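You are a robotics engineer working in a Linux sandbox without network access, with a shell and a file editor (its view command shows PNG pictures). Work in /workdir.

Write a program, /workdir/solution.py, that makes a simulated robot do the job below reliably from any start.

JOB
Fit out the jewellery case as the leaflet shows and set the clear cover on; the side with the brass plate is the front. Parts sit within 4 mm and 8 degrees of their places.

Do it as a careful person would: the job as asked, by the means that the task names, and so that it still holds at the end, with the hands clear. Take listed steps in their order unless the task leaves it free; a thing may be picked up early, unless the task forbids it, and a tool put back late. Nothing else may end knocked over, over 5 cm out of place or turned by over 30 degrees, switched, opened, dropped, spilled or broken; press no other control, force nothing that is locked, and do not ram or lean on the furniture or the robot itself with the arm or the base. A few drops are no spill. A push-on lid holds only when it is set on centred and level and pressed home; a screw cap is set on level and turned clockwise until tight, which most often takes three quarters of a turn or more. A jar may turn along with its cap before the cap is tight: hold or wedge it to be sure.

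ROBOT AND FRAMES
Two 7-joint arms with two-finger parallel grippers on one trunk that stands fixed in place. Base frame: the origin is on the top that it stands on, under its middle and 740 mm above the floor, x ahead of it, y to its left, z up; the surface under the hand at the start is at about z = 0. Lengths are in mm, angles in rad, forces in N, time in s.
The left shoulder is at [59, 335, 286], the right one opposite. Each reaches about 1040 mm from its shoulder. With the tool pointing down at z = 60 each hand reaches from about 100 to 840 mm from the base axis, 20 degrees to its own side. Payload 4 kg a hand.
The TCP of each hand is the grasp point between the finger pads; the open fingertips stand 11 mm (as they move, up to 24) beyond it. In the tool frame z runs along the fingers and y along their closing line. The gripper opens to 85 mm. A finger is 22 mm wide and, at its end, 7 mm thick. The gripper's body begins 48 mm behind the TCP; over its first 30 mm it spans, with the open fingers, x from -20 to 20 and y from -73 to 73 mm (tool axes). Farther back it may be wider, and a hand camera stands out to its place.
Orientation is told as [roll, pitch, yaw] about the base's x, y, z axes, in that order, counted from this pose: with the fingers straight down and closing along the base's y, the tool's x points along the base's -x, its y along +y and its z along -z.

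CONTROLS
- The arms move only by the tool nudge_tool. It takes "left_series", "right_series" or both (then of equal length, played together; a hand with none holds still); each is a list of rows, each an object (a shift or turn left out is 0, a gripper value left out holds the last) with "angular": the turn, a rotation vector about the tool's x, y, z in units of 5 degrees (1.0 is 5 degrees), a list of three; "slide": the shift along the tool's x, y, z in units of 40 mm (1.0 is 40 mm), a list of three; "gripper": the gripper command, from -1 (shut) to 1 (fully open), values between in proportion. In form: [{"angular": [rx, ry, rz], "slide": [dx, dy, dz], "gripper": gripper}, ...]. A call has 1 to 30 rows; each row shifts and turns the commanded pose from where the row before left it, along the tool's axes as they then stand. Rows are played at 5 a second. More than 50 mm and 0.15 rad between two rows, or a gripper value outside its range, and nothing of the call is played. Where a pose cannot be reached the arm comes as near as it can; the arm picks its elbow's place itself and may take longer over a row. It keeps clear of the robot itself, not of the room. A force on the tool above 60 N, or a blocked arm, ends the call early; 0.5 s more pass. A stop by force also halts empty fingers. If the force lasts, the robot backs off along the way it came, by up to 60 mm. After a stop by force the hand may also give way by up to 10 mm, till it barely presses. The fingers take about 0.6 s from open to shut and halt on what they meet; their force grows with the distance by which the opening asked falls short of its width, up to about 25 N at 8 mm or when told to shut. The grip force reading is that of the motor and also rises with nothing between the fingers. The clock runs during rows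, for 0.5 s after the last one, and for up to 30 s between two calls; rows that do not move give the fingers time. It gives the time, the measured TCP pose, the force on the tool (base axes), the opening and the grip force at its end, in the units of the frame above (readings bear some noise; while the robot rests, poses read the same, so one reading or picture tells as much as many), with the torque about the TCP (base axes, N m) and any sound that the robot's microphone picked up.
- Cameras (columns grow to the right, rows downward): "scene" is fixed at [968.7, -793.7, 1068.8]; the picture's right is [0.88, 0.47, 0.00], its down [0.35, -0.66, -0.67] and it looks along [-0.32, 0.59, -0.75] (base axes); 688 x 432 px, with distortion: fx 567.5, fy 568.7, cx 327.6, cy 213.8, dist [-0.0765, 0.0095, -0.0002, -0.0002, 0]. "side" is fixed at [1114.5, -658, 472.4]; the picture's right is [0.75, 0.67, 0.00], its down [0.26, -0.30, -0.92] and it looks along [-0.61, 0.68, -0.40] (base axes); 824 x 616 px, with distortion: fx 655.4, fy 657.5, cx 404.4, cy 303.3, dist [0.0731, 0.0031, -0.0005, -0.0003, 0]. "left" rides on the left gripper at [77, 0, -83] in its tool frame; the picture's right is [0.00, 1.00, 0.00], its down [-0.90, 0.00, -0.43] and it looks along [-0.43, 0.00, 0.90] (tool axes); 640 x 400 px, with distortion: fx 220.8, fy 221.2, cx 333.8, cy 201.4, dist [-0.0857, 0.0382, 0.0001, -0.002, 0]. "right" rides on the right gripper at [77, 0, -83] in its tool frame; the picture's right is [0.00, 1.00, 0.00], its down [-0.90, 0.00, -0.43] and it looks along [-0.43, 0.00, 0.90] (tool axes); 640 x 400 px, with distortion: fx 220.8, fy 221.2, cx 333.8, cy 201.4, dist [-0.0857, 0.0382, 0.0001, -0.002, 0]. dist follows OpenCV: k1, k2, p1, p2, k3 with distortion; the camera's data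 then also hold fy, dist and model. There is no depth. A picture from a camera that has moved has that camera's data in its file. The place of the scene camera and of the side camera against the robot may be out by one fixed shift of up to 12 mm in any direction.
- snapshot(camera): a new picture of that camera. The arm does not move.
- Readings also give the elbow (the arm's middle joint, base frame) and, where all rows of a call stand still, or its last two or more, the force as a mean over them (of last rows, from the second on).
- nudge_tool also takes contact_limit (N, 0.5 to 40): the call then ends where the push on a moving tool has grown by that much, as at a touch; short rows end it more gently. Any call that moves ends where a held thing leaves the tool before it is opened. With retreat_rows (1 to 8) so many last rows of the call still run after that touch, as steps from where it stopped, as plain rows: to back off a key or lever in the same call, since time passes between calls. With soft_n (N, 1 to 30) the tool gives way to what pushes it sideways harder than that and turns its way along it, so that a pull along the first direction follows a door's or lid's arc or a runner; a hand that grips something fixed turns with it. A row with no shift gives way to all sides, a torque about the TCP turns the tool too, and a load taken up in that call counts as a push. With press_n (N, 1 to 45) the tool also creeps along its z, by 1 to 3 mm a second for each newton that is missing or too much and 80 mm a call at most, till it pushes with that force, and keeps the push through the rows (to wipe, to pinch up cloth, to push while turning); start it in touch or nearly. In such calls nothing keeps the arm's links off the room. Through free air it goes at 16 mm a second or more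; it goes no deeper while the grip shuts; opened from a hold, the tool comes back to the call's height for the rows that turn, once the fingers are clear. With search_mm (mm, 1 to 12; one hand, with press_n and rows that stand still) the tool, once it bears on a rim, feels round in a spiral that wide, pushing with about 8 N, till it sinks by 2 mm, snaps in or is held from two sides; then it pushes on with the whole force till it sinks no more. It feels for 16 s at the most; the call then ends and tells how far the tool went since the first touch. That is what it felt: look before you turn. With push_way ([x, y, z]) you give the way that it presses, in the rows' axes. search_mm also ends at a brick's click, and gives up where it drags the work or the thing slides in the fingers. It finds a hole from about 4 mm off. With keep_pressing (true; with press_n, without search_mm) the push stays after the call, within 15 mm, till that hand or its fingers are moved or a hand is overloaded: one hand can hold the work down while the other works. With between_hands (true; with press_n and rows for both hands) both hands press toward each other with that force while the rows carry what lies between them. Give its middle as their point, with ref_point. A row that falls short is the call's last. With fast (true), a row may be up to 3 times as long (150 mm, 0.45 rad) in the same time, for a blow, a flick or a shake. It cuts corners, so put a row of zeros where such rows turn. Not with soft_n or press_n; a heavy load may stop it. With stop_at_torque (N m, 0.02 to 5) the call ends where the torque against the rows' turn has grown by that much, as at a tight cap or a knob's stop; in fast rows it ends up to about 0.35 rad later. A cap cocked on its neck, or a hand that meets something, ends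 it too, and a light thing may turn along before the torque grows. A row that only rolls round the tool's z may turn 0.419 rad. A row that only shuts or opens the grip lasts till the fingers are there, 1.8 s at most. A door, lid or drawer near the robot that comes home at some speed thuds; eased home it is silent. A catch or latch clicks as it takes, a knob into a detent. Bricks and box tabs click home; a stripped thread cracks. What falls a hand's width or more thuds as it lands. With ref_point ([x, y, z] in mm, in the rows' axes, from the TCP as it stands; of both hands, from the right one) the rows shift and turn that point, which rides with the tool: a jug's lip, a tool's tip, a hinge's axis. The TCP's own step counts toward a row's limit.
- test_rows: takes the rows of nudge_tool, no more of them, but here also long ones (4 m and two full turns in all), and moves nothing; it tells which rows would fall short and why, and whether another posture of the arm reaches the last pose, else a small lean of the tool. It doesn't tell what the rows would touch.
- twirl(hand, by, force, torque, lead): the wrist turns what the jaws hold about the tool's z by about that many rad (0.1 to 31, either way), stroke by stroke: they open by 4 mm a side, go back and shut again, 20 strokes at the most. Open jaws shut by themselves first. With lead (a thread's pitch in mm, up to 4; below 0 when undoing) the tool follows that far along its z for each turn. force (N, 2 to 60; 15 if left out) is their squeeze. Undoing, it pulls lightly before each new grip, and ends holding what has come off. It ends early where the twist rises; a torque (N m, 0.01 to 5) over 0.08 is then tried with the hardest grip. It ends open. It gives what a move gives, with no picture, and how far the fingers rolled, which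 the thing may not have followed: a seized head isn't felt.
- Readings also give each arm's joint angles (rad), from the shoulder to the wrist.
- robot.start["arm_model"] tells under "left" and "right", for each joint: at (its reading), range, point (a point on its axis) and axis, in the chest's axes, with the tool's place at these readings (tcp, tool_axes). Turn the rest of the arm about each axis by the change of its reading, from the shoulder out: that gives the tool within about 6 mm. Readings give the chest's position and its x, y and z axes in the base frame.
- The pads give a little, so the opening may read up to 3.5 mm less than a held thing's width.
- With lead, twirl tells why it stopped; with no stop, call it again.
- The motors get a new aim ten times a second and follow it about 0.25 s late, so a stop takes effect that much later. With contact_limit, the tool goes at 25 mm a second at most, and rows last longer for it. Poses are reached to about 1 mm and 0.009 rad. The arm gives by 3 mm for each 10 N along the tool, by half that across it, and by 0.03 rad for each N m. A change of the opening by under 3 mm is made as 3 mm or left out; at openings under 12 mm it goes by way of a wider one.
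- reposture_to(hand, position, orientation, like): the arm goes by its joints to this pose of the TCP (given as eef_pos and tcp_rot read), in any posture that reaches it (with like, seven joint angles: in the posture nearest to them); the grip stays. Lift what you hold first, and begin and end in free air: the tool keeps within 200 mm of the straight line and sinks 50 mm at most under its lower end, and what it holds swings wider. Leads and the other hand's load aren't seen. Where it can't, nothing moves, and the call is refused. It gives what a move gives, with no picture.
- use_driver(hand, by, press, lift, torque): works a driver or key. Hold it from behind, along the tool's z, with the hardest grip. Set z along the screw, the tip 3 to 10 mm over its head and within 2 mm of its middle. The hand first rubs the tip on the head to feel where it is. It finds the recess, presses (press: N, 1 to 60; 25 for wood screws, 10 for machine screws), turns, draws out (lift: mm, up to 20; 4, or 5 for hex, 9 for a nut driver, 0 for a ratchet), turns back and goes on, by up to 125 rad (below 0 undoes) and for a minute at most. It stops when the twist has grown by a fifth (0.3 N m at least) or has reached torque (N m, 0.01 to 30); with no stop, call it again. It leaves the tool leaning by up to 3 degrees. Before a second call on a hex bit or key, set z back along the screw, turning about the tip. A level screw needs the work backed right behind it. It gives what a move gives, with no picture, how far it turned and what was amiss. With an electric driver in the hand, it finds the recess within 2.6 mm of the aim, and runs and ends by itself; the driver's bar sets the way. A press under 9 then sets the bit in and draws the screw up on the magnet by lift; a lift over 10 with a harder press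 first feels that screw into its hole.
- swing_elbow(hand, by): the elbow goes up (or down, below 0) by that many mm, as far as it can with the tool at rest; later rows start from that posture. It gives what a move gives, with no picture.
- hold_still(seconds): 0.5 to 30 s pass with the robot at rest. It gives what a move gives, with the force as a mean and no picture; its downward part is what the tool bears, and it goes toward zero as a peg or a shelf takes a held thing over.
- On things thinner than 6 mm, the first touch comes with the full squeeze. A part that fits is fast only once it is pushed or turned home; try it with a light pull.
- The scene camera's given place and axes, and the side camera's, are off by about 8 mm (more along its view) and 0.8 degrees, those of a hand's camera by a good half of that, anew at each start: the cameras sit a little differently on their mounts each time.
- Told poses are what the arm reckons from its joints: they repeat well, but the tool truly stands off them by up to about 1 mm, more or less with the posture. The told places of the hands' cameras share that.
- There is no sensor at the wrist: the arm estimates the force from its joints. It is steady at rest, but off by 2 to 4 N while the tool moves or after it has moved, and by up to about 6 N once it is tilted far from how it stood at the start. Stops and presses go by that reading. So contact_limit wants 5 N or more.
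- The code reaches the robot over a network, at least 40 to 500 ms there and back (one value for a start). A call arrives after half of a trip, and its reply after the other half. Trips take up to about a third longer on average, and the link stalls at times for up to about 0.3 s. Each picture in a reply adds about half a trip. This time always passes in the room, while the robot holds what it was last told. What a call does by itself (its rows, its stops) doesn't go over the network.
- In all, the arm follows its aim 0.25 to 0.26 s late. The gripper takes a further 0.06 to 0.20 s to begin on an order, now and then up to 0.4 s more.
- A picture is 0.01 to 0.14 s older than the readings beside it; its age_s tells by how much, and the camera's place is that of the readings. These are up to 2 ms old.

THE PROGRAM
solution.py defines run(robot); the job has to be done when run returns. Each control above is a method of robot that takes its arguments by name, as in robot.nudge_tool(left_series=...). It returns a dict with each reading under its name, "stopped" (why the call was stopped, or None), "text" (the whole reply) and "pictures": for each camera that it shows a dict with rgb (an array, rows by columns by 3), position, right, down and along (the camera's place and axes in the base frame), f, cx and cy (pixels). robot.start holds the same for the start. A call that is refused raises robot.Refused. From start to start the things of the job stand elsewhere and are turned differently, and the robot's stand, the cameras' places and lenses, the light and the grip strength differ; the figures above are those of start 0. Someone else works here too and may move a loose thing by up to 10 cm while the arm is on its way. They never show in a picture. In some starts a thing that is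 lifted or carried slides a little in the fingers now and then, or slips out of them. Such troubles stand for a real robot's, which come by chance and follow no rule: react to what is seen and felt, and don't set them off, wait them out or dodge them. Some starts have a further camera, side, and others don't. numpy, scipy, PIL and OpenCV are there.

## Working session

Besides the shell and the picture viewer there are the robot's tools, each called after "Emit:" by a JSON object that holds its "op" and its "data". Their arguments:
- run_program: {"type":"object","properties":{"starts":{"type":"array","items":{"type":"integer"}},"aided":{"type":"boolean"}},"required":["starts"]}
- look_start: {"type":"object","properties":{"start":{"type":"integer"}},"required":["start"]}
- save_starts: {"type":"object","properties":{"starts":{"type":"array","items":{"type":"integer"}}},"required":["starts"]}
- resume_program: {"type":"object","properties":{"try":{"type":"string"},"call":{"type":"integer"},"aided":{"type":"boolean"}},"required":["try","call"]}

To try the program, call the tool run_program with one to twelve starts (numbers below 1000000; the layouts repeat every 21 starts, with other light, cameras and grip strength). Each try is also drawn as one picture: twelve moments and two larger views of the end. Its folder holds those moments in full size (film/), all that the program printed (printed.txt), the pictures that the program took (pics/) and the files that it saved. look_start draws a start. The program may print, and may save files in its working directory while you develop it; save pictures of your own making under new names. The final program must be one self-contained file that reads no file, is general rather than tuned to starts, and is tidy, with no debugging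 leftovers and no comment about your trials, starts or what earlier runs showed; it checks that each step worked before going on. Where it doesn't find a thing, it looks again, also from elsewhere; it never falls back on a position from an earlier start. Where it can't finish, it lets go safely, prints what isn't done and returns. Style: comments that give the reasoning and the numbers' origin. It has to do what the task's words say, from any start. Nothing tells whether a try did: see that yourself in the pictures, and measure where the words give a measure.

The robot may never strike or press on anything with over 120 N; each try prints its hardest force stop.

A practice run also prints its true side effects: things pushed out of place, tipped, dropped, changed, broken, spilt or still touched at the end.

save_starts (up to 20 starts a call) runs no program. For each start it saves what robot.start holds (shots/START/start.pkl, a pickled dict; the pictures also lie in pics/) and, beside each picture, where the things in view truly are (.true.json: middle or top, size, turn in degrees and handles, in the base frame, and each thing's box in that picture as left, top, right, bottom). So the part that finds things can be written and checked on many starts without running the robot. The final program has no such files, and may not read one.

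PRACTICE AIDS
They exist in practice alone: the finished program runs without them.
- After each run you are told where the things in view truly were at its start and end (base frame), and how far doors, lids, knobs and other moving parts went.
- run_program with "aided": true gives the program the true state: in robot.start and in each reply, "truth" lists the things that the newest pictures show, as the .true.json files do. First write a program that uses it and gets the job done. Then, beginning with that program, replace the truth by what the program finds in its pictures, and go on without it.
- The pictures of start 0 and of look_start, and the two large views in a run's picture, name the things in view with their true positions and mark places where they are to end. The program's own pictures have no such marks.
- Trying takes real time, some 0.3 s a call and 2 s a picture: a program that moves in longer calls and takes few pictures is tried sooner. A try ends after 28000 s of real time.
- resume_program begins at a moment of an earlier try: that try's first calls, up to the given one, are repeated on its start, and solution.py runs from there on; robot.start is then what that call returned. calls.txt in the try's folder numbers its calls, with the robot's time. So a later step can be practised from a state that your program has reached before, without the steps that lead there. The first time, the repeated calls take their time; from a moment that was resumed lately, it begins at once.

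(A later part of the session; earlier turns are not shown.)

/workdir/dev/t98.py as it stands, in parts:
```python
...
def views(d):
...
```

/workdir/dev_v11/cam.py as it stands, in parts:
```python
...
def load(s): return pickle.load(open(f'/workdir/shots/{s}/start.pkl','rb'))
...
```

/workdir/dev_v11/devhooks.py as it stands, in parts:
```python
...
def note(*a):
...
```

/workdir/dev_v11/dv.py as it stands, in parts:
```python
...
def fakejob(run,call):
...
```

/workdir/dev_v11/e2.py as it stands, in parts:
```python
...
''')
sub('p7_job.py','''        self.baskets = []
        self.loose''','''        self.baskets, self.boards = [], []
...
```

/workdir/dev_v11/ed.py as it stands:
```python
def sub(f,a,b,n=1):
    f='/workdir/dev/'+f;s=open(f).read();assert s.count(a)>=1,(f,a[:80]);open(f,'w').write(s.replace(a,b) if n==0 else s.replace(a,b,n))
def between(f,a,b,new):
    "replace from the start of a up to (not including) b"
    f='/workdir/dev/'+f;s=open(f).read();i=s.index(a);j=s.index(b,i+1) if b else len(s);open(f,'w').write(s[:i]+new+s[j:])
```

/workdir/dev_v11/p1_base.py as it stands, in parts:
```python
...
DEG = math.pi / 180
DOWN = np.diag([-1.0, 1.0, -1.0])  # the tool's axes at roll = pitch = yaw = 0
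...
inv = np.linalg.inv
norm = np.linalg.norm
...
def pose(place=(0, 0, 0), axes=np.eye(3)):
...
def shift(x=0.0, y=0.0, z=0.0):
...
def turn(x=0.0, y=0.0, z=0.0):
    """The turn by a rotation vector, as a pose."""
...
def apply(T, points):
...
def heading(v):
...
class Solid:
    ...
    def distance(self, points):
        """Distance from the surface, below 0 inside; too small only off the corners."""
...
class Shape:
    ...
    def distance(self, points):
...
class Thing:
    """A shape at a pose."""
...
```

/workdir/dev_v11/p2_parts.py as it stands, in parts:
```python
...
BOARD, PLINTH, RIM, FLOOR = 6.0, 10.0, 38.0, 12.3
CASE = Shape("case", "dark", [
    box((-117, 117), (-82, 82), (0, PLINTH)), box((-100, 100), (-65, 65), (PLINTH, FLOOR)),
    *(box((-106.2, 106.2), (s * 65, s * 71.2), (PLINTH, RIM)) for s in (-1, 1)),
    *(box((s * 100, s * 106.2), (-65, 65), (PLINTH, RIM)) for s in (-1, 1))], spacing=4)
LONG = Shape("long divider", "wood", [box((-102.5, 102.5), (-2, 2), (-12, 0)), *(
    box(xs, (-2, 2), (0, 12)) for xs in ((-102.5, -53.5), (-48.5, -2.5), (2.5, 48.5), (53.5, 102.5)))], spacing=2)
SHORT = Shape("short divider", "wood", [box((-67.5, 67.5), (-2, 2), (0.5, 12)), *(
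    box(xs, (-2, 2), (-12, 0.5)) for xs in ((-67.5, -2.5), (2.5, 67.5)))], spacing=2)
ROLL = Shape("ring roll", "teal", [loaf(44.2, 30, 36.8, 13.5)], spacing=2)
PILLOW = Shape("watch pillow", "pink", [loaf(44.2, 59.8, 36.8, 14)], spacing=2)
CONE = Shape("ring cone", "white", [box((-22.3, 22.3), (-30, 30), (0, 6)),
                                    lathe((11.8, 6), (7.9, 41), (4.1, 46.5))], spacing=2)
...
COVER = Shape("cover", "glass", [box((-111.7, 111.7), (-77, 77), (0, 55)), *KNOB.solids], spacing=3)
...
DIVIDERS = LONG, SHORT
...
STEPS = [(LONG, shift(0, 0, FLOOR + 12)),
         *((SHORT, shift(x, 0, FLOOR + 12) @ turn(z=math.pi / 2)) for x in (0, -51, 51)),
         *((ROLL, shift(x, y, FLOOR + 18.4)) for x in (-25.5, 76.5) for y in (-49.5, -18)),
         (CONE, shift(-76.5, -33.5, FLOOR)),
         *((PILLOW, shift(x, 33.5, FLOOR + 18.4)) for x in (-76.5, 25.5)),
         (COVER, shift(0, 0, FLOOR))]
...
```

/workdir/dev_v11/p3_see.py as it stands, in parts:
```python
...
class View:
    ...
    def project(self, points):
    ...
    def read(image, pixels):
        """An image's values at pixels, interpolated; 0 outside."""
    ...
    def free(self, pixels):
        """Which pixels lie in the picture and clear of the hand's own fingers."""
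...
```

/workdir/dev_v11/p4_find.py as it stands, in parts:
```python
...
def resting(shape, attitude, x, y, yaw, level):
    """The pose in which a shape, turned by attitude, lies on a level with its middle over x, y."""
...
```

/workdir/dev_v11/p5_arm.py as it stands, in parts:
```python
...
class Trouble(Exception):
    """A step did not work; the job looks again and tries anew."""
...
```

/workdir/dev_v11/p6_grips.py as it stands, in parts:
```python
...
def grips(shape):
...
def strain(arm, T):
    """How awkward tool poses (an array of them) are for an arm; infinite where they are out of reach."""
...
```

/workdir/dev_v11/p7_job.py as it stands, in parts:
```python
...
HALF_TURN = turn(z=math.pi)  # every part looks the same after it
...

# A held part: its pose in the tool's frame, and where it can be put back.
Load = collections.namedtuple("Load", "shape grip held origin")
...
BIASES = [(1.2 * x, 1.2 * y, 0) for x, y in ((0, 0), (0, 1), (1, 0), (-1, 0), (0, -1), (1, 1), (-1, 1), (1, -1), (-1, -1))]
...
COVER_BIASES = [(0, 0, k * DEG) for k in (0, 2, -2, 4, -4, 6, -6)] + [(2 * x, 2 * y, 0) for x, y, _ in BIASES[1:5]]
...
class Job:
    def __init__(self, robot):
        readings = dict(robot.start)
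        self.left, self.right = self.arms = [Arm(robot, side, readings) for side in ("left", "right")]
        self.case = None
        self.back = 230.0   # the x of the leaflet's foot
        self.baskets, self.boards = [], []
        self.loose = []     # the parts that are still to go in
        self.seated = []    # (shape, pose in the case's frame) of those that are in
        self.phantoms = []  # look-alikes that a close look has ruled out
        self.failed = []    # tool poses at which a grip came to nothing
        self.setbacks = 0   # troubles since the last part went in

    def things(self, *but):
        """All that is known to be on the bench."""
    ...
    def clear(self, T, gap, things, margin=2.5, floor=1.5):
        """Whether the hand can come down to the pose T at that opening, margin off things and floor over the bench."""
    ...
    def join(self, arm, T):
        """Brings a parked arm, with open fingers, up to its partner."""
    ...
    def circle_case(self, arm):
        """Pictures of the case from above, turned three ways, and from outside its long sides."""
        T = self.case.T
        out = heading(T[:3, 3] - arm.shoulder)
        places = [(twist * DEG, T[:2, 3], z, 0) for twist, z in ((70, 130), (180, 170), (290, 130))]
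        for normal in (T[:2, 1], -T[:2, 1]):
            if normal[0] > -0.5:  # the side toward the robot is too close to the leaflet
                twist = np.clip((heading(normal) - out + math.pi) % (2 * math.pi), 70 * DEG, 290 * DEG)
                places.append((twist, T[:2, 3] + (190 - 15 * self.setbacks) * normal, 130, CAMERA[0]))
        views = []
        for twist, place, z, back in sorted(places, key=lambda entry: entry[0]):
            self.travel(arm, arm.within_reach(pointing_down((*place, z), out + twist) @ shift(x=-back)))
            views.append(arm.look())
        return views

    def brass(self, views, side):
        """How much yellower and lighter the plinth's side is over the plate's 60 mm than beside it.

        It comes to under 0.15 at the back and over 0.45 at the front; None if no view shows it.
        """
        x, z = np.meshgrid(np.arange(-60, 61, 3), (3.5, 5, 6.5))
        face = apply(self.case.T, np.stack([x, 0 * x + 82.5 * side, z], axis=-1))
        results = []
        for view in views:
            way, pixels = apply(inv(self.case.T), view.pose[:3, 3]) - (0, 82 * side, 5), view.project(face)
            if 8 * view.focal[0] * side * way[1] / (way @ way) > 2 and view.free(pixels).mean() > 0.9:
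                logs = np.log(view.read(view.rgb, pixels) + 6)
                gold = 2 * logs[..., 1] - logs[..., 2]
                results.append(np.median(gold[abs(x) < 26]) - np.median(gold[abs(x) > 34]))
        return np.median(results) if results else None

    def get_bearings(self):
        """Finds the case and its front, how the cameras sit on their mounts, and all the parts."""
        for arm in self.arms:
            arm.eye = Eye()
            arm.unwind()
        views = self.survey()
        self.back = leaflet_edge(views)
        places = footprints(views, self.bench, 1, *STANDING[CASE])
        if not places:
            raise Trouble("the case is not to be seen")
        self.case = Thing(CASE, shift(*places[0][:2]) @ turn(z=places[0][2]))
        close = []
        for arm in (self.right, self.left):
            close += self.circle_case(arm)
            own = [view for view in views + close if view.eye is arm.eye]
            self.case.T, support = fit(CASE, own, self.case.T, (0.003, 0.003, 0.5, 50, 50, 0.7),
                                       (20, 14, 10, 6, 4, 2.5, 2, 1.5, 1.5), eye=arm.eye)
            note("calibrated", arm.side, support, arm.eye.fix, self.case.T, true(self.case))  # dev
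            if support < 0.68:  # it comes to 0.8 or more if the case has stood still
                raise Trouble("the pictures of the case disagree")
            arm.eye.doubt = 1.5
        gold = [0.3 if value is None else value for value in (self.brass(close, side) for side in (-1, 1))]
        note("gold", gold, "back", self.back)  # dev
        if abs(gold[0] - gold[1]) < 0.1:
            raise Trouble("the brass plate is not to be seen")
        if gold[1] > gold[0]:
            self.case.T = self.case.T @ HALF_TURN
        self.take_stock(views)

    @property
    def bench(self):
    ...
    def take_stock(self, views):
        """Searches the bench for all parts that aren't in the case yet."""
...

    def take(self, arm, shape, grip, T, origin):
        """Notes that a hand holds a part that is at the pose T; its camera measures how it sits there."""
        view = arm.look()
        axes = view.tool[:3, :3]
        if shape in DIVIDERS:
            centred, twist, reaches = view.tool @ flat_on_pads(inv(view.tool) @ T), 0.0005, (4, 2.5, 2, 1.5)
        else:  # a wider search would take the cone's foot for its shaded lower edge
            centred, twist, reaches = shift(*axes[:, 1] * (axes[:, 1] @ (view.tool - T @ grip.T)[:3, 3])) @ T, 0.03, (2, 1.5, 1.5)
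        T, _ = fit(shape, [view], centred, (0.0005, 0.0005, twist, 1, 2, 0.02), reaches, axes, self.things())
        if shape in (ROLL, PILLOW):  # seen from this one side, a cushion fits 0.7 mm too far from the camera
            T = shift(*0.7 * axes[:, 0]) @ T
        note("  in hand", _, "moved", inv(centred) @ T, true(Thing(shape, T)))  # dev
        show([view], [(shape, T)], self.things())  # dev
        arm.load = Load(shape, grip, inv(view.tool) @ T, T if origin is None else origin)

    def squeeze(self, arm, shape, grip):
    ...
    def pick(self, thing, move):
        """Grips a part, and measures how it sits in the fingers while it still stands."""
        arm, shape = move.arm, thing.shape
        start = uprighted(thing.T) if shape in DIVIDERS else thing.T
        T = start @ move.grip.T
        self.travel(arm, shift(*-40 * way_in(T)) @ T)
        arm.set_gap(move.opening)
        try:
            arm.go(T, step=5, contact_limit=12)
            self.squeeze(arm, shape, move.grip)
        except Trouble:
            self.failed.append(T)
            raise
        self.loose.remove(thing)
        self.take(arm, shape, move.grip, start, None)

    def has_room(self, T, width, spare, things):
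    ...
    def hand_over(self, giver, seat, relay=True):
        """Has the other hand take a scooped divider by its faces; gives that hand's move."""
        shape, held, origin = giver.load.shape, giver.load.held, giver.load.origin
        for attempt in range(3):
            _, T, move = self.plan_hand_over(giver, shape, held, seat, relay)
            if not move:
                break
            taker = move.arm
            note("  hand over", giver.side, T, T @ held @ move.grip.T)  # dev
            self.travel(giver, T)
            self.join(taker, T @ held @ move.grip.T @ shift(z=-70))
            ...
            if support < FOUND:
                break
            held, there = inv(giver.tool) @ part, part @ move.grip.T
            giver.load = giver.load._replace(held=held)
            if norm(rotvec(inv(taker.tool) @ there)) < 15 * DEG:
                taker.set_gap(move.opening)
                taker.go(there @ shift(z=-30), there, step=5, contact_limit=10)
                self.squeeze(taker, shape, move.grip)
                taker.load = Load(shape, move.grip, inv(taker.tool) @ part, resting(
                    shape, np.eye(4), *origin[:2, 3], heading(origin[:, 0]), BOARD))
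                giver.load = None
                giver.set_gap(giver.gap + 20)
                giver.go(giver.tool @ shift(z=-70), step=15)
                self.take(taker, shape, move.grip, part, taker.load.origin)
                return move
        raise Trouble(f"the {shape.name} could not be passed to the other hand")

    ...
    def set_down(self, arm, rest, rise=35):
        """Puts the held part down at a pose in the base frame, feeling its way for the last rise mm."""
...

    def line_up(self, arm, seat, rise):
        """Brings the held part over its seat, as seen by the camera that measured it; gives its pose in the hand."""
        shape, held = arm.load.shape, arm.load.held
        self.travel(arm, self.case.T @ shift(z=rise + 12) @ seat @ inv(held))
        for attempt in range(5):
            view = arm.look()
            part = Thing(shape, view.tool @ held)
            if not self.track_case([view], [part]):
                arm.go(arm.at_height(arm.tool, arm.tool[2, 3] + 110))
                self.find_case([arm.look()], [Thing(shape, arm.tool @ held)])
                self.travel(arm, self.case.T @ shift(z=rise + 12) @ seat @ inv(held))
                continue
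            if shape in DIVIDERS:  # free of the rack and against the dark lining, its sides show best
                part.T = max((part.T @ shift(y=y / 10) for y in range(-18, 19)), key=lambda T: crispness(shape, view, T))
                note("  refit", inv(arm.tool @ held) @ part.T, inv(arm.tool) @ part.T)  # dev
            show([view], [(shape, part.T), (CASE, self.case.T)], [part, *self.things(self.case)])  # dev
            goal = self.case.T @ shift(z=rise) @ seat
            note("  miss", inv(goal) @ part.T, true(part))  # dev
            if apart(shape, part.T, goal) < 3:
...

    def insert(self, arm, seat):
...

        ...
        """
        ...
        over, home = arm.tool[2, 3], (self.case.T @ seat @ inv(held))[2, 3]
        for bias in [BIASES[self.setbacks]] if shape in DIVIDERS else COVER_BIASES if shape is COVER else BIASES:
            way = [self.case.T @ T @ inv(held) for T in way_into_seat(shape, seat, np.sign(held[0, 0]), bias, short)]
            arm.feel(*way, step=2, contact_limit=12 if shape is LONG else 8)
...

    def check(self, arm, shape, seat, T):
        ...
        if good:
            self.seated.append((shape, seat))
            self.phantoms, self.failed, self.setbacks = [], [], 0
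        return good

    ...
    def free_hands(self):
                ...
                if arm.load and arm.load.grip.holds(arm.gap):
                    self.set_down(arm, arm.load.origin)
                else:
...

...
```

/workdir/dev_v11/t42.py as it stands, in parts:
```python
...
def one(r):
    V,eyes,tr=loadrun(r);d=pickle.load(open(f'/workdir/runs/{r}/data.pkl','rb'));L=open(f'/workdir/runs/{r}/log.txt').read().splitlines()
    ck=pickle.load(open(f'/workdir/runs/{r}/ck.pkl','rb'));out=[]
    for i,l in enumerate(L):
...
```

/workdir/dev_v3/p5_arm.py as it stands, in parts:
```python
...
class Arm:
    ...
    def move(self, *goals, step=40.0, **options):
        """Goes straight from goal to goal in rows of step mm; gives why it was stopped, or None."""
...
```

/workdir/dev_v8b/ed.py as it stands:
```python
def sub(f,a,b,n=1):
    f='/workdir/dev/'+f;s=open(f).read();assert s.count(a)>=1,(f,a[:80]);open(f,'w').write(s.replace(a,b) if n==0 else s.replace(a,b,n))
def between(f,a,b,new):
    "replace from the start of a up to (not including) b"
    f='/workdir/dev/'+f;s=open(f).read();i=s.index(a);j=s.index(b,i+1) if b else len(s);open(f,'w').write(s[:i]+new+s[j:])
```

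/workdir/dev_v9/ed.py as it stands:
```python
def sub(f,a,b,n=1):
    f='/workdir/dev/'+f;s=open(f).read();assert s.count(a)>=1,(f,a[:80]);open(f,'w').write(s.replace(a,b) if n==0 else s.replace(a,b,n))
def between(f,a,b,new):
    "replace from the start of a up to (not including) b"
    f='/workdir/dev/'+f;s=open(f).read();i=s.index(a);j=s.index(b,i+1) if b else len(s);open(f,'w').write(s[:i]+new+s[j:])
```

```bash
cd /workdir/dev; cat > e100.py <<'E'
from ed import *
f='p7_job.py'
between(f,'    def brass(self, views, side):','    def get_bearings(self):','''    def brass(self, views, side):
        """How much yellower and lighter the plinth's side is over the plate's 60 mm than to its left and right.

        It comes to under 0.15 at the back and over 0.75 at the front; None if no view shows it. Seen this
        steeply, the plate seems to lie 2 mm higher for each millimetre of error, so the best height counts.
        """
        x, z = np.arange(-60, 61, 3), np.arange(17)[:, None]
        face = apply(self.case.T, np.stack(np.broadcast_arrays(x, 82.5 * side, z), axis=-1))
        results = []
        for view in views:
            way, pixels = apply(inv(self.case.T), view.pose[:3, 3]) - (0, 82 * side, 5), view.project(face)
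            if 8 * view.focal[0] * side * way[1] / (way @ way) > 2 and view.free(pixels).mean() > 0.9:  # two pixels high
                logs = np.log(view.read(view.rgb, pixels) + 6)
                left, middle, right = (np.median((2 * logs[..., 1] - logs[..., 2])[:, part], axis=1)
                                       for part in (x < -34, abs(x) < 26, x > 34))
                results.append((middle - np.maximum(left, right)).max())
        return np.median(results) if results else None

''')
sub(f,'gold = [0.3 if value is None else value for value in (self.brass(close, side) for side in (-1, 1))]','gold = [0.43 if value is None else value for value in (self.brass(close, side) for side in (-1, 1))]')
sub(f,'if abs(gold[0] - gold[1]) < 0.1:','if abs(gold[0] - gold[1]) < 0.2:')
sub(f,'''            self.case.T = self.case.T @ HALF_TURN
        self.take_stock(views)
''','''            self.case.T = self.case.T @ HALF_TURN
        self.take_stock(views)
        self.setbacks = 0
''')
sub(f,'(190 - 15 * self.setbacks) * normal','(190, 215, 175)[self.setbacks % 3] * normal')
sub(f,'''        self.failed = []    # tool poses at which a grip came to nothing
        self.setbacks = 0   # troubles since the last part went in
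''','''        self.failed = []    # tool poses at which taking or leaving a part came to nothing
        self.setbacks = 0   # troubles since the last part went in
        self.tries = 0      # how often the part at hand has been lowered into the case
''')
sub(f,'''        for bias in [BIASES[self.setbacks]] if shape in DIVIDERS else COVER_BIASES if shape is COVER else BIASES:
''','''        self.tries += 1
        for bias in [BIASES[self.tries - 1]] if shape in DIVIDERS else COVER_BIASES if shape is COVER else BIASES:
''')
sub(f,'self.phantoms, self.failed, self.setbacks = [], [], 0','self.phantoms, self.failed, self.setbacks, self.tries = [], [], 0, 0')
sub(f,'# A held part: its pose in the tool\'s frame, and where it can be put back.','# A held part: its pose in the tool\'s frame, and where that hand can put it back (or None).')
sub(f,'def take(self, arm, shape, grip, T, origin):','def take(self, arm, shape, grip, T):')
sub(f,'"""Notes that a hand holds a part that is at the pose T; its camera measures how it sits there."""','"""Notes that a hand holds a part that is at the pose T; its camera measures how it sits there. Gives that pose."""')
sub(f,'''        arm.load = Load(shape, grip, inv(view.tool) @ T, T if origin is None else origin)
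''','''        arm.load = Load(shape, grip, inv(view.tool) @ T, None)
        return T
''')
sub(f,'''        self.take(arm, shape, move.grip, start, None)
''','''        origin = self.take(arm, shape, move.grip, start)
        arm.load = arm.load._replace(origin=origin)
''')
sub(f,'shape, held, origin = giver.load.shape, giver.load.held, giver.load.origin','shape, held = giver.load.shape, giver.load.held')
sub(f,'''                taker.load = Load(shape, move.grip, inv(taker.tool) @ part, resting(
                    shape, np.eye(4), *origin[:2, 3], heading(origin[:, 0]), BOARD))
                giver.load = None
''','''                giver.load, taker.load = None, Load(shape, move.grip, inv(taker.tool) @ part, None)
''')
sub(f,'self.take(taker, shape, move.grip, part, taker.load.origin)','self.take(taker, shape, move.grip, part)')
sub(f,'''    def line_up(self, arm, seat, rise):''','''    def put_back(self, arm):
        """Sets a held part down where it came from or, where that won't do, on a bare place near the case."""
        shape, _, held, origin = arm.load
        arm.load = arm.load._replace(origin=None)
        if origin is not None:
            return self.set_down(arm, origin)
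        # Depending on the grip, a part has to lie on its side for that, or a divider to slope.
        rests = np.array([resting(shape, turn(*tilt * DEG * axis), 0, 0, yaw * DEG, BOARD) for yaw in range(0, 360, 30)
                          for axis in np.eye(3)[:2] for tilt in (0, -35, 35, -90, 90)])
        spots = np.array([shift(self.back + x, y) for x in range(90, 300, 40) for y in range(-400, 601, 40)])
        rests = (spots[:, None] @ rests).reshape(-1, 4, 4)
        costs = strain(arm, rests @ inv(held)) + 30 * (1 - rests[:, 2, 2]) + norm(rests[:, :3, 3] - self.case.middle, axis=1) / 100
        for rest in rests[np.argsort(costs)[:np.isfinite(costs).sum()]]:
            skin, T = apply(rest, shape.skin[0]) + (0, 0, 4), rest @ inv(held)
            if (self.back + 40 < skin[:, 0].min() and skin[:, 0].max() < self.back + 340
                    and all(thing.distance(skin).min() > 28 for thing in self.things())
                    and all(board.distance(skin).min() > 3.5 for board in self.boards)  # off the rack's posts
                    and all(norm((T - other)[:3, 3]) > 60 for other in self.failed) and self.clear(T, 85, self.things(), 6)):
                self.failed.append(T)
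                self.set_down(arm, rest)
                return self.failed.pop()
        raise Trouble(f"there is no room to put the {shape.name} down")

    def line_up(self, arm, seat, rise):''')
sub(f,'self.set_down(arm, arm.load.origin)','self.put_back(arm)')
E
python3 e100.py; grep -n "skin" p1_base.py; cat > t100.py <<'E'
from t98 import *
class J: pass
F_=[];B_=[]
for d in D:
    j=J();j.case=Thing(CASE,d['T']['left']);V=list(views(d))
    f,b=(Job.brass(j,V,s) for s in(-1,1))
    if f is not None:F_.append(f)
    if b is not None:B_.append(b)
    assert f is not None or b is not None
print(np.sort(F_)[:8],np.sort(B_)[-8:])
E
python3 t100.py
```

```text
149:    def skin(self):
[0.58 0.81 0.84 0.85 0.89 0.89 0.92 0.95] [0.   0.01 0.01 0.01 0.03 0.05 0.06 0.08]
```

```bash
cd /workdir/dev; sed -n 145,160p p1_base.py; cat > t101.py <<'E'
from dv import *
import random
runs=[f.split('/')[-2] for f in sorted(glob.glob('/workdir/runs/0[23][0589]*/ck.pkl'))][-26:]
bad=0;n=0;tm=[]
for r in runs:
    ck=pickle.load(open(f'/workdir/runs/{r}/ck.pkl','rb'));c=sorted(ck)[0]
    job=fakejob(r,c)
    if len(job.boards)<2: continue
    out=[]
    for arm in job.arms:
        for shape,k in ((LONG,0),(LONG,2),(SHORT,1),(SHORT,3),(ROLL,None),(COVER,None),(CONE,None),(PILLOW,None)):
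            g=grips(shape)[k] if k is not None else random.choice([g for g in grips(shape) if g.seats])
            arm.load=Load(shape,g,inv(g.T),None);got=[]
            job.set_down=lambda a,rest:got.append(rest)
            t=time.time()
            try: job.put_back(arm);out.append('%d/%d'%(norm(got[0][:2,3]-job.case.middle[:2]),round(math.degrees(math.acos(got[0][2,2])))))
            except Trouble: out.append('NONE');bad+=1
            tm.append(time.time()-t);n+=1
    print(r,' '.join(out))
print(bad,n,max(tm),np.mean(tm))
E
python3 t101.py
```

```text
    def distance(self, points):
        return np.min([s.distance(points) for s in self.solids], axis=0)

    def skin(self):
        """Points spread evenly over the surface, and the normals there, as long as each one's share of it."""
        corners = np.vstack([s.points[s.hull.simplices] for s in self.solids])
        normals = np.vstack([s.hull.equations[:, :3] for s in self.solids])
        areas = norm(np.cross(corners[:, 1] - corners[:, 0], corners[:, 2] - corners[:, 0]), axis=1) / 2
        which = np.searchsorted(np.cumsum(areas), np.linspace(0, areas.sum(), 300, endpoint=False))
        points = np.einsum("ij,ijk->ik", np.random.default_rng(0).dirichlet((1, 1, 1), 300), corners[which])
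        outer = self.distance(points + 0.1 * normals[which]) > 0
        return points[outer], normals[which][outer] / outer.sum()

    def blocks(self, origin, points, reach=1.0):
        """Which sight lines from origin meet the shape before reach times the way to the points."""
028_start63 137/0 306/35 134/0 152/35 137/0 534/0 456/0 137/0 151/0 334/35 137/0 134/35 137/0 NONE 137/0 137/0
028_start64 133/35 381/35 142/0 165/35 142/0 542/35 142/0 142/0 501/0 103/35 421/0 465/35 465/0 541/0 460/0 460/0
029_start105 137/0 306/35 133/0 152/35 137/0 533/0 137/0 137/0 151/0 333/35 137/0 133/35 137/0 NONE 151/0 174/0
029_start106 141/35 422/35 141/0 162/35 141/0 NONE 141/0 141/0 502/0 102/35 422/0 506/35 164/0 542/0 462/0 462/0
029_start107 169/0 113/90 190/0 169/35 136/0 512/0 169/0 169/0 169/0 392/35 172/0 113/35 184/0 NONE 169/0 184/0
029_start108 137/0 123/35 137/0 123/35 137/0 NONE 189/35 463/35 465/0 123/35 465/0 135/35 460/0 544/0 460/0 465/0
029_start109 532/0 312/35 452/0 120/35 450/0 532/0 450/0 450/0 117/35 412/35 117/35 135/35 392/0 NONE 358/35 NONE
029_start110 108/35 113/35 118/35 118/35 413/0 NONE 486/35 481/35 516/0 108/35 476/0 118/35 472/0 595/0 472/0 484/0Traceback (most recent call last):
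  File "/workdir/dev/t101.py", line 16, in <module>
    try: job.put_back(arm);out.append('%d/%d'%(norm(got[0][:2,3]-job.case.middle[:2]),round(math.degrees(math.acos(got[0][2,2])))))
                                                                                                         ~~~~~~~~~^^^^^^^^^^^^^
ValueError: math domain error
```

```bash
cd /workdir/dev; python3 - <<'E'
from ed import *
f='p7_job.py'
sub(f,'        shape, _, held, origin = arm.load\n','        shape, grip, held, origin = arm.load\n')
sub(f,'''                    and all(norm((T - other)[:3, 3]) > 60 for other in self.failed) and self.clear(T, 85, self.things(), 6)):
''','''                    and all(norm((T - other)[:3, 3]) > 60 for other in self.failed)
                    and self.clear(T, grip.width + 10, self.things(), 6)):
''')
sub('t101.py','math.acos(got[0][2,2])','math.acos(min(1,got[0][2,2]))')
sub('t101.py',"got=[]","got=[];L=job.loose;job.loose=[t for t in L if t.shape is not shape or shape is not COVER]")
sub('t101.py',"n+=1","n+=1;job.loose=L")
E
python3 t101.py
```

```text
028_start63 137/0 306/35 134/0 152/35 134/0 534/0 456/0 137/0 151/0 334/35 137/0 134/35 151/0 240/35 174/0 151/0
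028_start64 419/0 381/35 140/0 165/35 140/0 124/35 142/0 142/0 501/0 103/35 421/0 465/35 461/0 541/0 460/0 460/0
029_start105 137/0 306/35 133/0 152/35 137/0 533/0 137/0 137/0 151/0 333/35 137/0 133/35 137/0 241/35 151/0 137/0
029_start106 418/0 422/35 138/0 162/35 138/0 124/35 141/0 141/0 502/0 102/35 422/0 506/35 461/0 542/0 467/0 461/0
029_start107 123/0 113/90 123/0 169/35 169/0 512/0 169/0 169/0 169/0 392/35 123/0 113/35 136/0 219/35 169/0 169/0
029_start108 124/0 123/35 124/0 123/35 137/0 NONE 189/35 463/35 465/0 123/35 465/0 135/35 460/0 544/0 460/0 460/0
029_start109 120/0 312/35 120/0 120/35 450/0 276/35 452/0 450/0 120/0 412/35 117/0 135/35 392/0 NONE 455/35 NONE
029_start110 108/35 113/35 118/35 118/35 330/0 311/35 332/35 472/35 516/0 108/35 476/0 118/35 330/0 595/0 472/0 472/0
029_start111 425/0 223/35 385/0 345/35 465/0 588/0 465/0 468/0 101/35 385/35 385/35 156/35 350/0 NONE 471/35 465/35
029_start112 111/35 317/35 175/35 175/35 316/35 224/35 318/35 465/35 466/0 111/35 427/0 355/35 317/0 546/0 472/0 464/0
029_start113 144/0 137/35 162/0 159/35 162/0 574/0 186/0 162/0 137/0 107/35 141/0 137/35 137/0 282/35 144/0 144/0
029_start114 112/35 406/35 130/0 492/35 128/0 279/35 143/35 528/35 492/0 130/35 138/0 144/35 128/0 571/0 488/0 492/0
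029_start115 167/0 354/35 125/0 135/35 165/0 156/35 173/0 165/0 474/0 197/35 171/0 197/35 435/0 514/0 434/0 435/0
030_start114 112/35 452/35 129/0 492/35 128/0 160/35 144/35 492/35 531/0 129/35 139/0 143/35 128/0 571/0 488/0 488/0
030_start116 125/0 125/90 129/0 125/35 125/0 569/0 179/0 165/0 125/0 409/35 125/0 134/35 125/0 240/35 165/0 165/0
030_start117 122/35 260/35 208/0 178/35 178/0 286/35 178/0 178/0 533/0 153/35 454/0 153/35 488/0 572/0 178/0 488/0
030_start118 170/35 135/35 248/0 166/35 479/35 228/35 482/35 486/35 561/0 170/35 481/0 135/35 489/0 284/35 517/0 517/0
030_start119 132/0 132/90 132/0 132/35 180/0 558/0 398/0 138/0 132/0 358/35 132/0 137/35 138/0 277/35 139/35 138/0
030_start120 114/35 407/35 145/0 171/35 143/0 132/35 171/0 478/35 520/0 126/35 145/0 520/35 145/0 600/0 171/0 171/0
030_start121 144/0 171/35 144/0 136/35 144/0 218/35 144/0 144/0 144/0 151/35 145/0 145/35 144/0 218/35 145/0 145/0
030_start122 122/0 125/35 117/0 117/35 450/0 285/35 487/35 489/35 489/0 125/35 489/0 143/35 450/0 569/0 485/0 450/0
030_start123 117/0 126/90 117/0 117/35 369/0 531/0 457/0 449/0 117/0 411/35 117/0 126/35 369/35 285/35 452/35 448/35
030_start124 137/0 132/35 156/0 137/35 212/0 583/0 190/0 212/0 129/0 137/35 132/0 132/35 147/0 NONE 171/0 171/0
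030_start125 152/0 392/35 152/0 112/35 167/0 570/0 152/0 167/0 152/0 411/35 152/0 160/35 177/0 236/35 177/0 152/0
030_start13 121/0 138/35 121/0 121/35 480/35 188/35 496/35 487/35 522/0 121/35 482/0 138/35 490/0 NONE 490/0 490/0
035_start221 130/0 392/35 133/0 130/35 130/0 159/35 170/0 184/0 130/0 409/35 130/0 138/35 157/0 289/35 170/0 170/0
6 416 1.5477101802825928 0.1860093715099188
```

```bash
cd /workdir/dev; python3 - <<'E'
from ed import *
f='p7_job.py'
between(f,'    def put_back(self, arm):','    def line_up(self, arm, seat, rise):','''    def bare(self, shape, rest):
        """Whether a part can lie at that pose: well inside the bench, away from all things and off the rack's posts."""
        skin = apply(rest, shape.skin[0]) + (0, 0, 4)
        return (self.back + 40 < skin[:, 0].min() and skin[:, 0].max() < self.back + 340
                and all(thing.distance(skin).min() > 28 for thing in self.things())
                and all(board.distance(skin).min() > 3.5 for board in self.boards))

    def put_back(self, arm):
        """Sets a held part down where it came from or, if that won't do, on a bare place near the case."""
        shape, grip, held, origin = arm.load
        # Depending on the grip, a part has to lie on its side there, or a divider to slope.
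        rests = np.array([resting(shape, turn(*tilt * DEG * axis), 0, 0, yaw * DEG, BOARD) for yaw in range(0, 360, 30)
                          for axis in np.eye(3)[:2] for tilt in (0, -35, 35, -90, 90)])
        spots = np.array([shift(self.back + x, y) for x in range(90, 300, 40) for y in range(-400, 601, 40)])
        rests = list((spots[:, None] @ rests).reshape(-1, 4, 4))
        costs = strain(arm, rests @ inv(held)) + [60 * (1 - T[2, 2]) + norm((T - self.case.T)[:2, 3]) / 100 for T in rests]
        if origin is not None:
            rests, costs = [origin, *rests], np.r_[0, costs]
        tools = rests @ inv(held)
        for T in self.failed:
            costs += 15 * (norm((tools - T)[:, :3, 3], axis=1) < 60)
        for k in np.argsort(costs)[:np.isfinite(costs).sum()]:
            if rests[k] is origin or self.bare(shape, rests[k]) and self.clear(tools[k], grip.width + 10, self.things(), 6):
                try:
                    return self.set_down(arm, rests[k])
                except Trouble:
                    self.failed.append(tools[k])
                    raise
        raise Trouble(f"there is no room to put the {shape.name} down")

''')
E
python3 t101.py | tail -12; cat build.py; cat devhooks.py | sed -n 1,34p; sed -n 54,90p devhooks.py
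```

```text
030_start117 122/35 260/35 208/0 178/35 178/0 246/35 178/0 178/0 533/0 153/35 454/0 153/35 488/0 572/0 178/0 488/0
030_start118 170/35 135/35 248/0 166/35 481/0 276/35 487/35 486/35 561/0 170/35 481/0 135/35 477/0 236/35 489/0 517/0
030_start119 132/0 132/90 132/0 132/35 138/0 558/0 138/0 357/0 132/0 358/35 132/0 137/35 138/0 NONE 138/0 137/35
030_start120 114/35 407/35 145/0 171/35 143/0 111/35 171/0 478/35 520/0 126/35 145/0 520/35 145/0 600/0 171/0 480/0
030_start121 144/0 171/35 144/0 136/35 144/0 218/35 145/0 144/0 144/0 151/35 145/0 145/35 157/0 NONE 145/0 144/0
030_start122 122/0 125/35 117/0 117/35 485/35 284/35 456/35 489/35 489/0 125/35 489/0 143/35 450/0 569/0 497/0 450/0
030_start123 117/0 126/90 117/0 117/35 369/0 277/35 449/0 449/0 117/0 411/35 117/0 126/35 369/35 155/35 414/35 448/35
030_start124 137/0 132/35 156/0 137/35 129/0 544/0 212/0 175/0 129/0 137/35 132/0 132/35 147/0 270/35 171/0 171/0
030_start125 152/0 392/35 152/0 112/35 167/0 570/0 152/0 152/0 152/0 411/35 152/0 160/35 152/0 NONE 152/0 152/0
030_start13 121/0 138/35 121/0 121/35 480/35 228/35 521/35 517/35 522/0 121/35 482/0 138/35 490/0 601/0 490/0 490/0
035_start221 130/0 392/35 133/0 130/35 130/0 242/35 184/0 170/0 130/0 409/35 130/0 138/35 130/0 289/35 170/0 170/0
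9 416 1.4309604167938232 0.2513834570462887
import glob,sys,pickle,base64
s=''.join(open(f).read() for f in sorted(glob.glob('/workdir/dev/p[0-9]_*.py')))
if 'final' in sys.argv:
    L=s.splitlines(True);out=[]
    for i,l in enumerate(L):
        if l.rstrip().endswith('# dev'): continue
        out.append(l)
    s=''.join(out)
else:
    s+=open('/workdir/dev/devhooks.py').read()
    if 'resume' in sys.argv:
        run,call=sys.argv[2],int(sys.argv[3]);ck=pickle.load(open(f'/workdir/runs/{run}/ck.pkl','rb'));print(list(ck));st=dict(ck[call],call=call)
        s+='import base64\n_state=pickle.loads(base64.b64decode(%r))\n'%base64.b64encode(pickle.dumps(st)).decode()
    if 'extra' in sys.argv: s+=open('/workdir/dev/extra.py').read()
compile(s,'solution.py','exec');open('/workdir/solution.py','w').write(s);print(len(s.splitlines()),'lines')


# ---- dev hooks
import time, pickle, os, traceback
_log=[None];_n=[0];_t0=time.time();_calls=[0];_pics=[]
def _fmt(a):
    if isinstance(a,np.ndarray) and a.shape==(4,4): return '<%.1f %.1f %.1f|%.1f %.1f %.1f>'%(*a[:3,3],*Rotation.from_matrix(a[:3,:3]).as_euler('xyz',degrees=True))
    if isinstance(a,np.ndarray): return str(a.round(1))
    if isinstance(a,(float,np.floating)): return '%.2f'%a
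    if isinstance(a,(list,tuple)): return '['+' '.join(map(_fmt,a))+']'
    return str(a)
def note(*a):
    if _log[0] is None: _log[0]=open('log.txt','w')
    _log[0].write('%d %ds '%(_calls[0],time.time()-_t0)+' '.join(map(_fmt,a))+'\n');_log[0].flush()
def show(views,items,others=()):
    for v in views:
        z=2;im=cv2.resize((255*(v.rgb/255)**.8)[:,:,::-1].astype(np.uint8),None,fx=z,fy=z,interpolation=cv2.INTER_CUBIC)
        for sh,T in items:
            P,n,off,st=find_edges(v,sh,T,2,[o for o in others if o.shape is not sh or norm(o.T-T)>3]);q=v.project(apply(T,sh.points[P]))
            for a,o,s in zip(q,off,st): cv2.circle(im,tuple(((a+.5)*z).astype(int).tolist()),1,(0,255,0) if s>5 and abs(o)<1 else (0,0,255),-1)
        _n[0]+=1;cv2.imwrite('s%03d.jpg'%_n[0],im);note('    pic s%03d view %d'%(_n[0],getattr(v,'number',-1)))
_look=Arm.look
def _look2(self):
    v=_look(self);v.number=len(_pics)
    _pics.append(dict(rgb=v.rgb.astype(np.uint8),position=v.told[:3,3],right=v.told[:3,0],down=v.told[:3,1],along=v.told[:3,2],f=v.focal[0],fy=v.focal[1],cx=v.centre[0],cy=v.centre[1],dist=v.dist,tool=v.tool,gap=v.gap,hand=self.side,tag='',fix=self.eye.fix.copy(),truth=_truth[0]));return v
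Arm.look=_look2
_run=run;_truth=[None];_state=None
_NAMES={'cover':'case cover','case':'jewellery case'}
def true(th):
    tt=[t for t in (_truth[0] or []) if t['name']==_NAMES.get(th.shape.name,th.shape.name)]
    if not tt: return ''
    m=th.middle;t=min(tt,key=lambda t:norm(m-t['centre']))
    return 'ERR(%.0f %.0f %.0f|%.0f tilt %.0f/%s)'%(*(m-t['centre']),(heading(th.T[:,0])/DEG-t['yaw']+90)%180-90,lean(th.T)/DEG,t.get('tilt'))
_SH={s.name:s for s,_ in STEPS};_ck={}
                _calls[0]+=1;r=getattr(robot,name)(**k)
                if 'truth' in r and name=='snapshot': _truth[0]=r['truth']
                return r
            return f
    try: _run(Rec())
    except Exception as e:
        note(traceback.format_exc());print('CRASH',repr(e))
    finally:
        note('end');pickle.dump(dict(pics=_pics,truth=robot.start.get('truth')),open('data.pkl','wb'))
```

```bash
cd /workdir; ls runs | tail -20; bash dev/brief.sh 035_start221 | head -80; grep -n "====" runs/035_start221/log.txt | head -30
```

```text
031_start207
031_start208
031_start209
031_start210
031_start211
032_start109
033_start123
034_start212
034_start213
034_start214
034_start215
034_start216
034_start217
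034_start218
034_start219
034_start220
034_start221
034_start222
034_start223
035_start221
##### 035_start221
38 66s not there <2.1 -0.1 -1.4|-0.3 -0.1 0.3> <536.6 -14.0 320.8|179.7 0.1 -76.3> [0.9 0.  0.2] [ 0.5  0.7 -0.2  0.9  0.1  1.6 -2. ]
71 124s TROUBLE the brass plate is not to be seen 
138 260s TROUBLE the brass plate is not to be seen 
174 335s not there <0.1 -0.7 -2.7|0.3 -0.1 0.1> <534.7 -5.9 132.7|-179.7 0.1 -75.5> [-0.4 -1.8  0.1] [ 0.7  0.8  0.1  1.3 -0.1  1.1 -1.8]
175 337s not there <-0.3 -0.8 2.5|0.1 0.0 0.1> <534.7 -5.5 127.5|-179.9 0.0 -75.5> [-0.2 -0.1  0.2] [ 0.7  0.8  0.1  1.3 -0.1  1.1 -1.8]
203 385s not there <1.0 1.2 -1.9|-0.1 0.0 0.2> <608.2 -10.2 131.9|179.9 0.0 -0.2> [ 1.4 -0.4 -0.4] [ 0.7  1.   0.3  0.9 -0.2  1.3 -0.4]
208 392s TROUBLE the brass plate is not to be seen 
274 526s found short divider <495.5 282.9 21.0|10.4 0.1 -0.0> ERR(0 3 3|-0 tilt 10/0)
298 591s   miss <0.5 -0.8 10.5|-0.0 0.0 -0.1> ERR(-1 0 3|-0 tilt 0/3)
300 594s   miss <0.3 -0.0 0.4|-0.0 0.2 -0.1> ERR(-1 0 3|-0 tilt 0/3)
302 612s   inserted, short by 19.39 0.00 [-1.20 0.00 0] [-0.7 -2.   0.8] 3.80
303 615s not there <1.9 -0.5 -0.4|-0.1 0.8 -0.6> <525.5 17.0 73.8|-179.9 -0.2 90.3> [-1.   0.3 -2.5] [ 0.2  1.1 -0.9  1.3  0.8  1.2  0.4]
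306 620s TROUBLE the long divider did not go in 
342 713s found long divider <342.2 264.1 24.6|19.6 0.1 90.1> ERR(-2 0 7|0 tilt 20/0)
342 713s found short divider <493.5 178.9 20.6|-5.9 -0.3 -0.2> ERR(-1 -1 3|-0 tilt 6/0)
401 853s STOP stopped in row 2 (left hand): the held thing left the tool <474.0 230.1 95.8|179.9 -0.1 0.1> 0.00 [ 1.4 -0.1 -2. ] [263.  225.1 639. ]
401 853s TROUBLE the left arm was stopped in row 2 (left hand): the held thing left the tool 
433 924s found short divider <491.5 178.8 20.9|-5.8 0.1 0.1> ERR(-1 -1 3|0 tilt 6/0)
541 1119s not there <2.0 0.5 -2.6|0.5 0.2 0.3> <402.0 539.5 322.6|-179.5 -0.2 -0.3> [-0.9 -1.   0. ] [ 0.   0.2  0.7  1.6 -0.2  1.4  0.7]
551 1140s   again <566.5 -242.4 25.6|-0.7 0.5 91.1> 0.63 ERR(-2 1 1|0 tilt 1/0)
621 1280s   again <531.9 -366.8 26.1|-1.9 0.2 45.2> 0.69 ERR(-1 0 1|1 tilt 2/0)
704 1424s   miss <0.5 1.0 12.3|0.3 -0.2 0.1> ERR(-1 0 5|-1 tilt 0/0)
706 1427s   miss <-0.0 0.6 0.2|-0.0 0.1 0.2> ERR(-1 0 5|-1 tilt 0/0)
707 1434s   inserted, short by 5.27 0.00 [0.00 0.00 0] [-1.7 -1.3  2.1] 18.90
739 1486s STOP stopped in row 2 (left hand): the held thing left the tool <509.0 355.3 118.1|180.0 -0.1 65.4> 14.40 [ 0.8 -1.  -1.9] [290.1 256.2 631. ]
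739 1486s TROUBLE the left arm was stopped in row 2 (left hand): the held thing left the tool 
788 1594s STOP stopped in row 4 (left hand): the held thing left the tool <529.4 245.2 118.1|-179.7 0.1 40.1> 0.00 [ 0.5  0.8 -0.4] [291.9 264.2 630.9]
788 1594s TROUBLE the left arm was stopped in row 4 (left hand): the held thing left the tool 
873 1784s spots [[370. 266.] [ 536. -214.] [ 520. -246.] [388. 234.] [550. 340.] [ 564. -192.] [396. 198.]]
902 1851s inspect watch pillow <369.7 264.8 28.1|173.9 90.0 -126.8> 0.82 was <369.7 266.4 27.4|3.4 89.8 63.5> ERR(1 1 -1|-7 tilt 90/90)
909 1861s spots [[ 536. -214.] [414. 338.] [490. 338.] [ 520. -246.] [450. 342.] [526. 342.] [ 564. -192.] [396. 194.]]
916 1874s   in hand 0.35 moved <0.2 0.2 0.1|-0.3 0.0 0.4> ERR(2 2 -1|-50 tilt 90/90)
1003 2065s end
98:274 526s ==== 0 long divider
200:342 713s ==== 0 long divider
225:383 818s ==== 1 short divider
314:433 924s ==== 1 short divider
341:468 994s ==== 2 short divider
367:503 1047s ==== 3 short divider
392:538 1110s ==== 4 ring roll
420:576 1194s ==== 5 ring roll
445:611 1262s ==== 6 ring roll
470:647 1330s ==== 7 ring roll
493:682 1391s ==== 8 ring cone
516:720 1454s ==== 9 watch pillow
560:771 1551s ==== 9 watch pillow
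609:820 1669s ==== 9 watch pillow
632:856 1755s ==== 10 watch pillow
643:887 1823s ==== 10 watch pillow
654:925 1902s ==== 10 watch pillow
677:964 1981s ==== 11 cover
```

```bash
cd /workdir; cat dev/extra.py; grep -c "hand over" runs/0[23]*/log.txt | grep -v ":0"; for r in 030_start13 030_start114 029_start114; do echo $r; grep "====\|hand over\|TROUBLE" runs/$r/log.txt | head -14; done; cat runs/034_start221/printed.txt | head -30
```

```text
# ---- scenario: drop parts on purpose, then go on as usual
import random
_line_up=Job.line_up;_rng=[None];_todo=[]
def _line_up2(self,arm,seat,rise):
    if _rng[0] is None:
        _rng[0]=rng=random.Random(int(1000*abs(_start_x[0])));_todo.extend(_PLAN(rng))
    rng=_rng[0]
    if _todo and _todo[0][0]<=len(self.seated):
        _,lo,hi=_todo.pop(0);a=arm.tool;b=self.case.T@shift(z=rise+20)@seat@inv(arm.load.held)
        ps=[a]+arm.route(a,b,10,arm.roll);f=rng.uniform(lo,hi);g=ps[int(f*(len(ps)-1))].copy();g[2,3]=b[2,3]
        self.travel(arm,arm.within_reach(g));d=inv(arm.tool)[:3,:3]@unit((b-a)[:3,3]*(1,1,0))*rng.choice((.2,.5))
        nm=arm.load.shape.name;w=arm.load.grip.width;arm.load=None;arm.play([{'slide':d.tolist(),'gripper':min(1,(w+25)/42.5-1)},{'slide':d.tolist()},{},{},{}]);arm.asked=w+25
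        note('DROP',nm,f,arm.tool);raise Trouble('dropped on purpose: '+nm)
    return _line_up(self,arm,seat,rise)
Job.line_up=_line_up2
_start_x=[0];_run0=_run
def _run(robot):
    _start_x[0]=robot.start['left_eef_pos'][0];_run0(robot)
def _PLAN(rng): return [(8,0.1,0.85),(11,0.35,0.9)]
runs/023_start59/log.txt:2
runs/023_start61/log.txt:7
runs/024_start61/log.txt:2
runs/025_start63/log.txt:2
runs/025_start64/log.txt:2
runs/025_start67/log.txt:1
runs/025_start72/log.txt:2
runs/026_start16/log.txt:2
runs/026_start8/log.txt:4
runs/027_start25/log.txt:1
runs/027_start29/log.txt:4
runs/027_start34/log.txt:2
runs/027_start37/log.txt:3
runs/028_start29/log.txt:2
runs/028_start37/log.txt:2
runs/029_start113/log.txt:2
runs/030_start114/log.txt:1
runs/030_start121/log.txt:2
runs/030_start124/log.txt:2
030_start13
72 203s ==== 0 long divider
111 318s ==== 1 short divider
146 399s ==== 2 short divider
181 479s ==== 3 short divider
217 557s ==== 4 ring roll
252 636s ==== 5 ring roll
287 709s ==== 6 ring roll
332 824s ==== 7 ring roll
363 903s ==== 7 ring roll
382 938s TROUBLE the left arm was stopped in row 2 (left hand): the held thing left the tool 
416 1025s ==== 7 ring roll
416 1025s TROUBLE no ring roll is to be seen 
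446 1126s ==== 7 ring roll
446 1126s TROUBLE no ring roll is to be seen 
030_start114
79 196s ==== 0 long divider
117 298s ==== 1 short divider
134 327s TROUBLE the left arm was stopped in row 5 (left hand): the held thing left the tool 
166 439s ==== 1 short divider
202 535s ==== 2 short divider
239 613s ==== 3 short divider
256 646s   hand over left <504.0 160.0 189.3|180.0 60.0 120.0> <533.1 108.8 256.1|-152.4 11.5 9.2>
266 678s TROUBLE the short divider could not be passed to the other hand 
306 795s ==== 3 short divider
341 869s ==== 4 ring roll
378 939s ==== 5 ring roll
412 1007s ==== 6 ring roll
454 1087s ==== 7 ring roll
497 1166s ==== 8 ring cone
029_start114
82 208s ==== 0 long divider
120 289s ==== 1 short divider
157 373s ==== 2 short divider
193 439s ==== 3 short divider
232 522s ==== 4 ring roll
252 543s TROUBLE the left arm fell short of its goal 
281 611s ==== 4 ring roll
302 656s TROUBLE the left arm fell short of its goal 
332 735s ==== 4 ring roll
351 775s TROUBLE the left arm fell short of its goal 
380 847s ==== 4 ring roll
399 880s TROUBLE the left arm fell short of its goal 
428 952s ==== 4 ring roll
448 992s TROUBLE the left arm fell short of its goal 
the brass plate is not to be seen
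the brass plate is not to be seen
the left arm was stopped in row 2 (left hand): the held thing left the tool
the short divider did not go in
the right arm fell short of its goal
the right arm fell short of its goal
the right arm fell short of its goal
the right arm fell short of its goal
the right arm fell short of its goal
the right arm fell short of its goal
the right arm fell short of its goal
the right arm fell short of its goal
the right arm fell short of its goal
the right arm fell short of its goal
Not in place: short divider, ring roll, ring roll, ring roll, ring roll, ring cone, watch pillow, watch pillow, cover.
```

```bash
cd /workdir; for r in 030_start121 030_start124 029_start113 028_start29 028_start37; do echo $r; grep "====\|hand over\|TROUBLE" runs/$r/log.txt | grep -B1 -A2 "hand over" | cut -c1-150| head -9; done
```

```text
030_start121
75 208s ==== 0 long divider
99 291s   hand over right <496.0 160.0 194.7|180.0 -30.0 75.0> <524.9 267.7 245.8|179.9 60.1 75.0>
120 367s   hand over left <496.0 -80.0 246.9|180.0 60.0 105.0> <528.4 -200.6 193.1|180.0 29.9 -75.0>
165 509s ==== 1 short divider
185 550s TROUBLE the left arm was stopped in row 2 (left hand): the held thing left the tool 
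030_start124
70 197s ==== 0 long divider
93 273s   hand over right <504.0 160.0 194.7|180.0 -30.0 75.0> <531.7 268.0 245.8|-179.9 60.1 75.2>
115 346s   hand over left <504.0 -80.0 246.1|180.0 60.0 105.0> <535.9 -200.6 193.0|180.0 29.8 -75.0>
160 481s ==== 1 short divider
199 567s ==== 2 short divider
029_start113
71 210s ==== 0 long divider
94 274s   hand over right <506.0 160.0 195.7|180.0 -30.0 75.0> <534.7 266.9 245.8|-179.9 60.1 75.1>
116 358s   hand over left <506.0 -80.0 246.2|180.0 60.0 105.0> <538.3 -200.0 192.9|180.0 29.7 -75.0>
160 495s ==== 1 short divider
200 573s ==== 2 short divider
028_start29
71 185s ==== 0 long divider
94 282s   hand over right <510.0 160.0 194.5|180.0 -30.0 75.0> <537.4 268.0 245.4|179.9 60.2 75.0>
116 378s   hand over left <510.0 -80.0 247.1|180.0 60.0 105.0> <542.1 -199.4 193.3|-180.0 30.2 -75.0>
162 553s ==== 1 short divider
201 642s ==== 2 short divider
028_start37
75 197s ==== 0 long divider
98 305s   hand over right <504.0 160.0 194.7|180.0 -30.0 75.0> <531.4 268.3 246.5|-179.8 59.9 75.2>
119 409s   hand over left <504.0 -80.0 248.2|180.0 60.0 105.0> <536.1 -201.1 193.2|180.0 30.0 -75.0>
162 570s ==== 1 short divider
205 695s ==== 2 short divider
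```

```bash
cd /workdir; cp dev/extra.py dev/extra_drop.py; cat > dev/extra.py <<'E'

# ---- scenario: practise putting a passed divider down
_todo=['relay','line']
_ho=Job.hand_over;_lu=Job.line_up
def _ho2(self,giver,seat,relay=True):
    if not relay and 'relay' in _todo:
        _todo.remove('relay');raise Trouble('practice: put the end-held divider down')
    return _ho(self,giver,seat,relay)
def _lu2(self,arm,seat,rise):
    r=_lu(self,arm,seat,rise)
    if 'line' in _todo and arm.load.origin is None:
        _todo.remove('line');raise Trouble('practice: put the top-held divider down')
    return r
Job.hand_over=_ho2;Job.line_up=_lu2
_sd=Job.set_down
def _sd2(self,arm,rest,rise=35):
    note('SET DOWN',arm.side,rest);_sd(self,arm,rest,rise);note('  at',arm.tool)
Job.set_down=_sd2
del STEPS[2:]
E
python3 dev/build.py resume 030_start121 75 extra
```

```text
[75, 165, 217, 255, 291, 329, 369, 405, 441, 481, 518, 557, 596]
1937 lines
```

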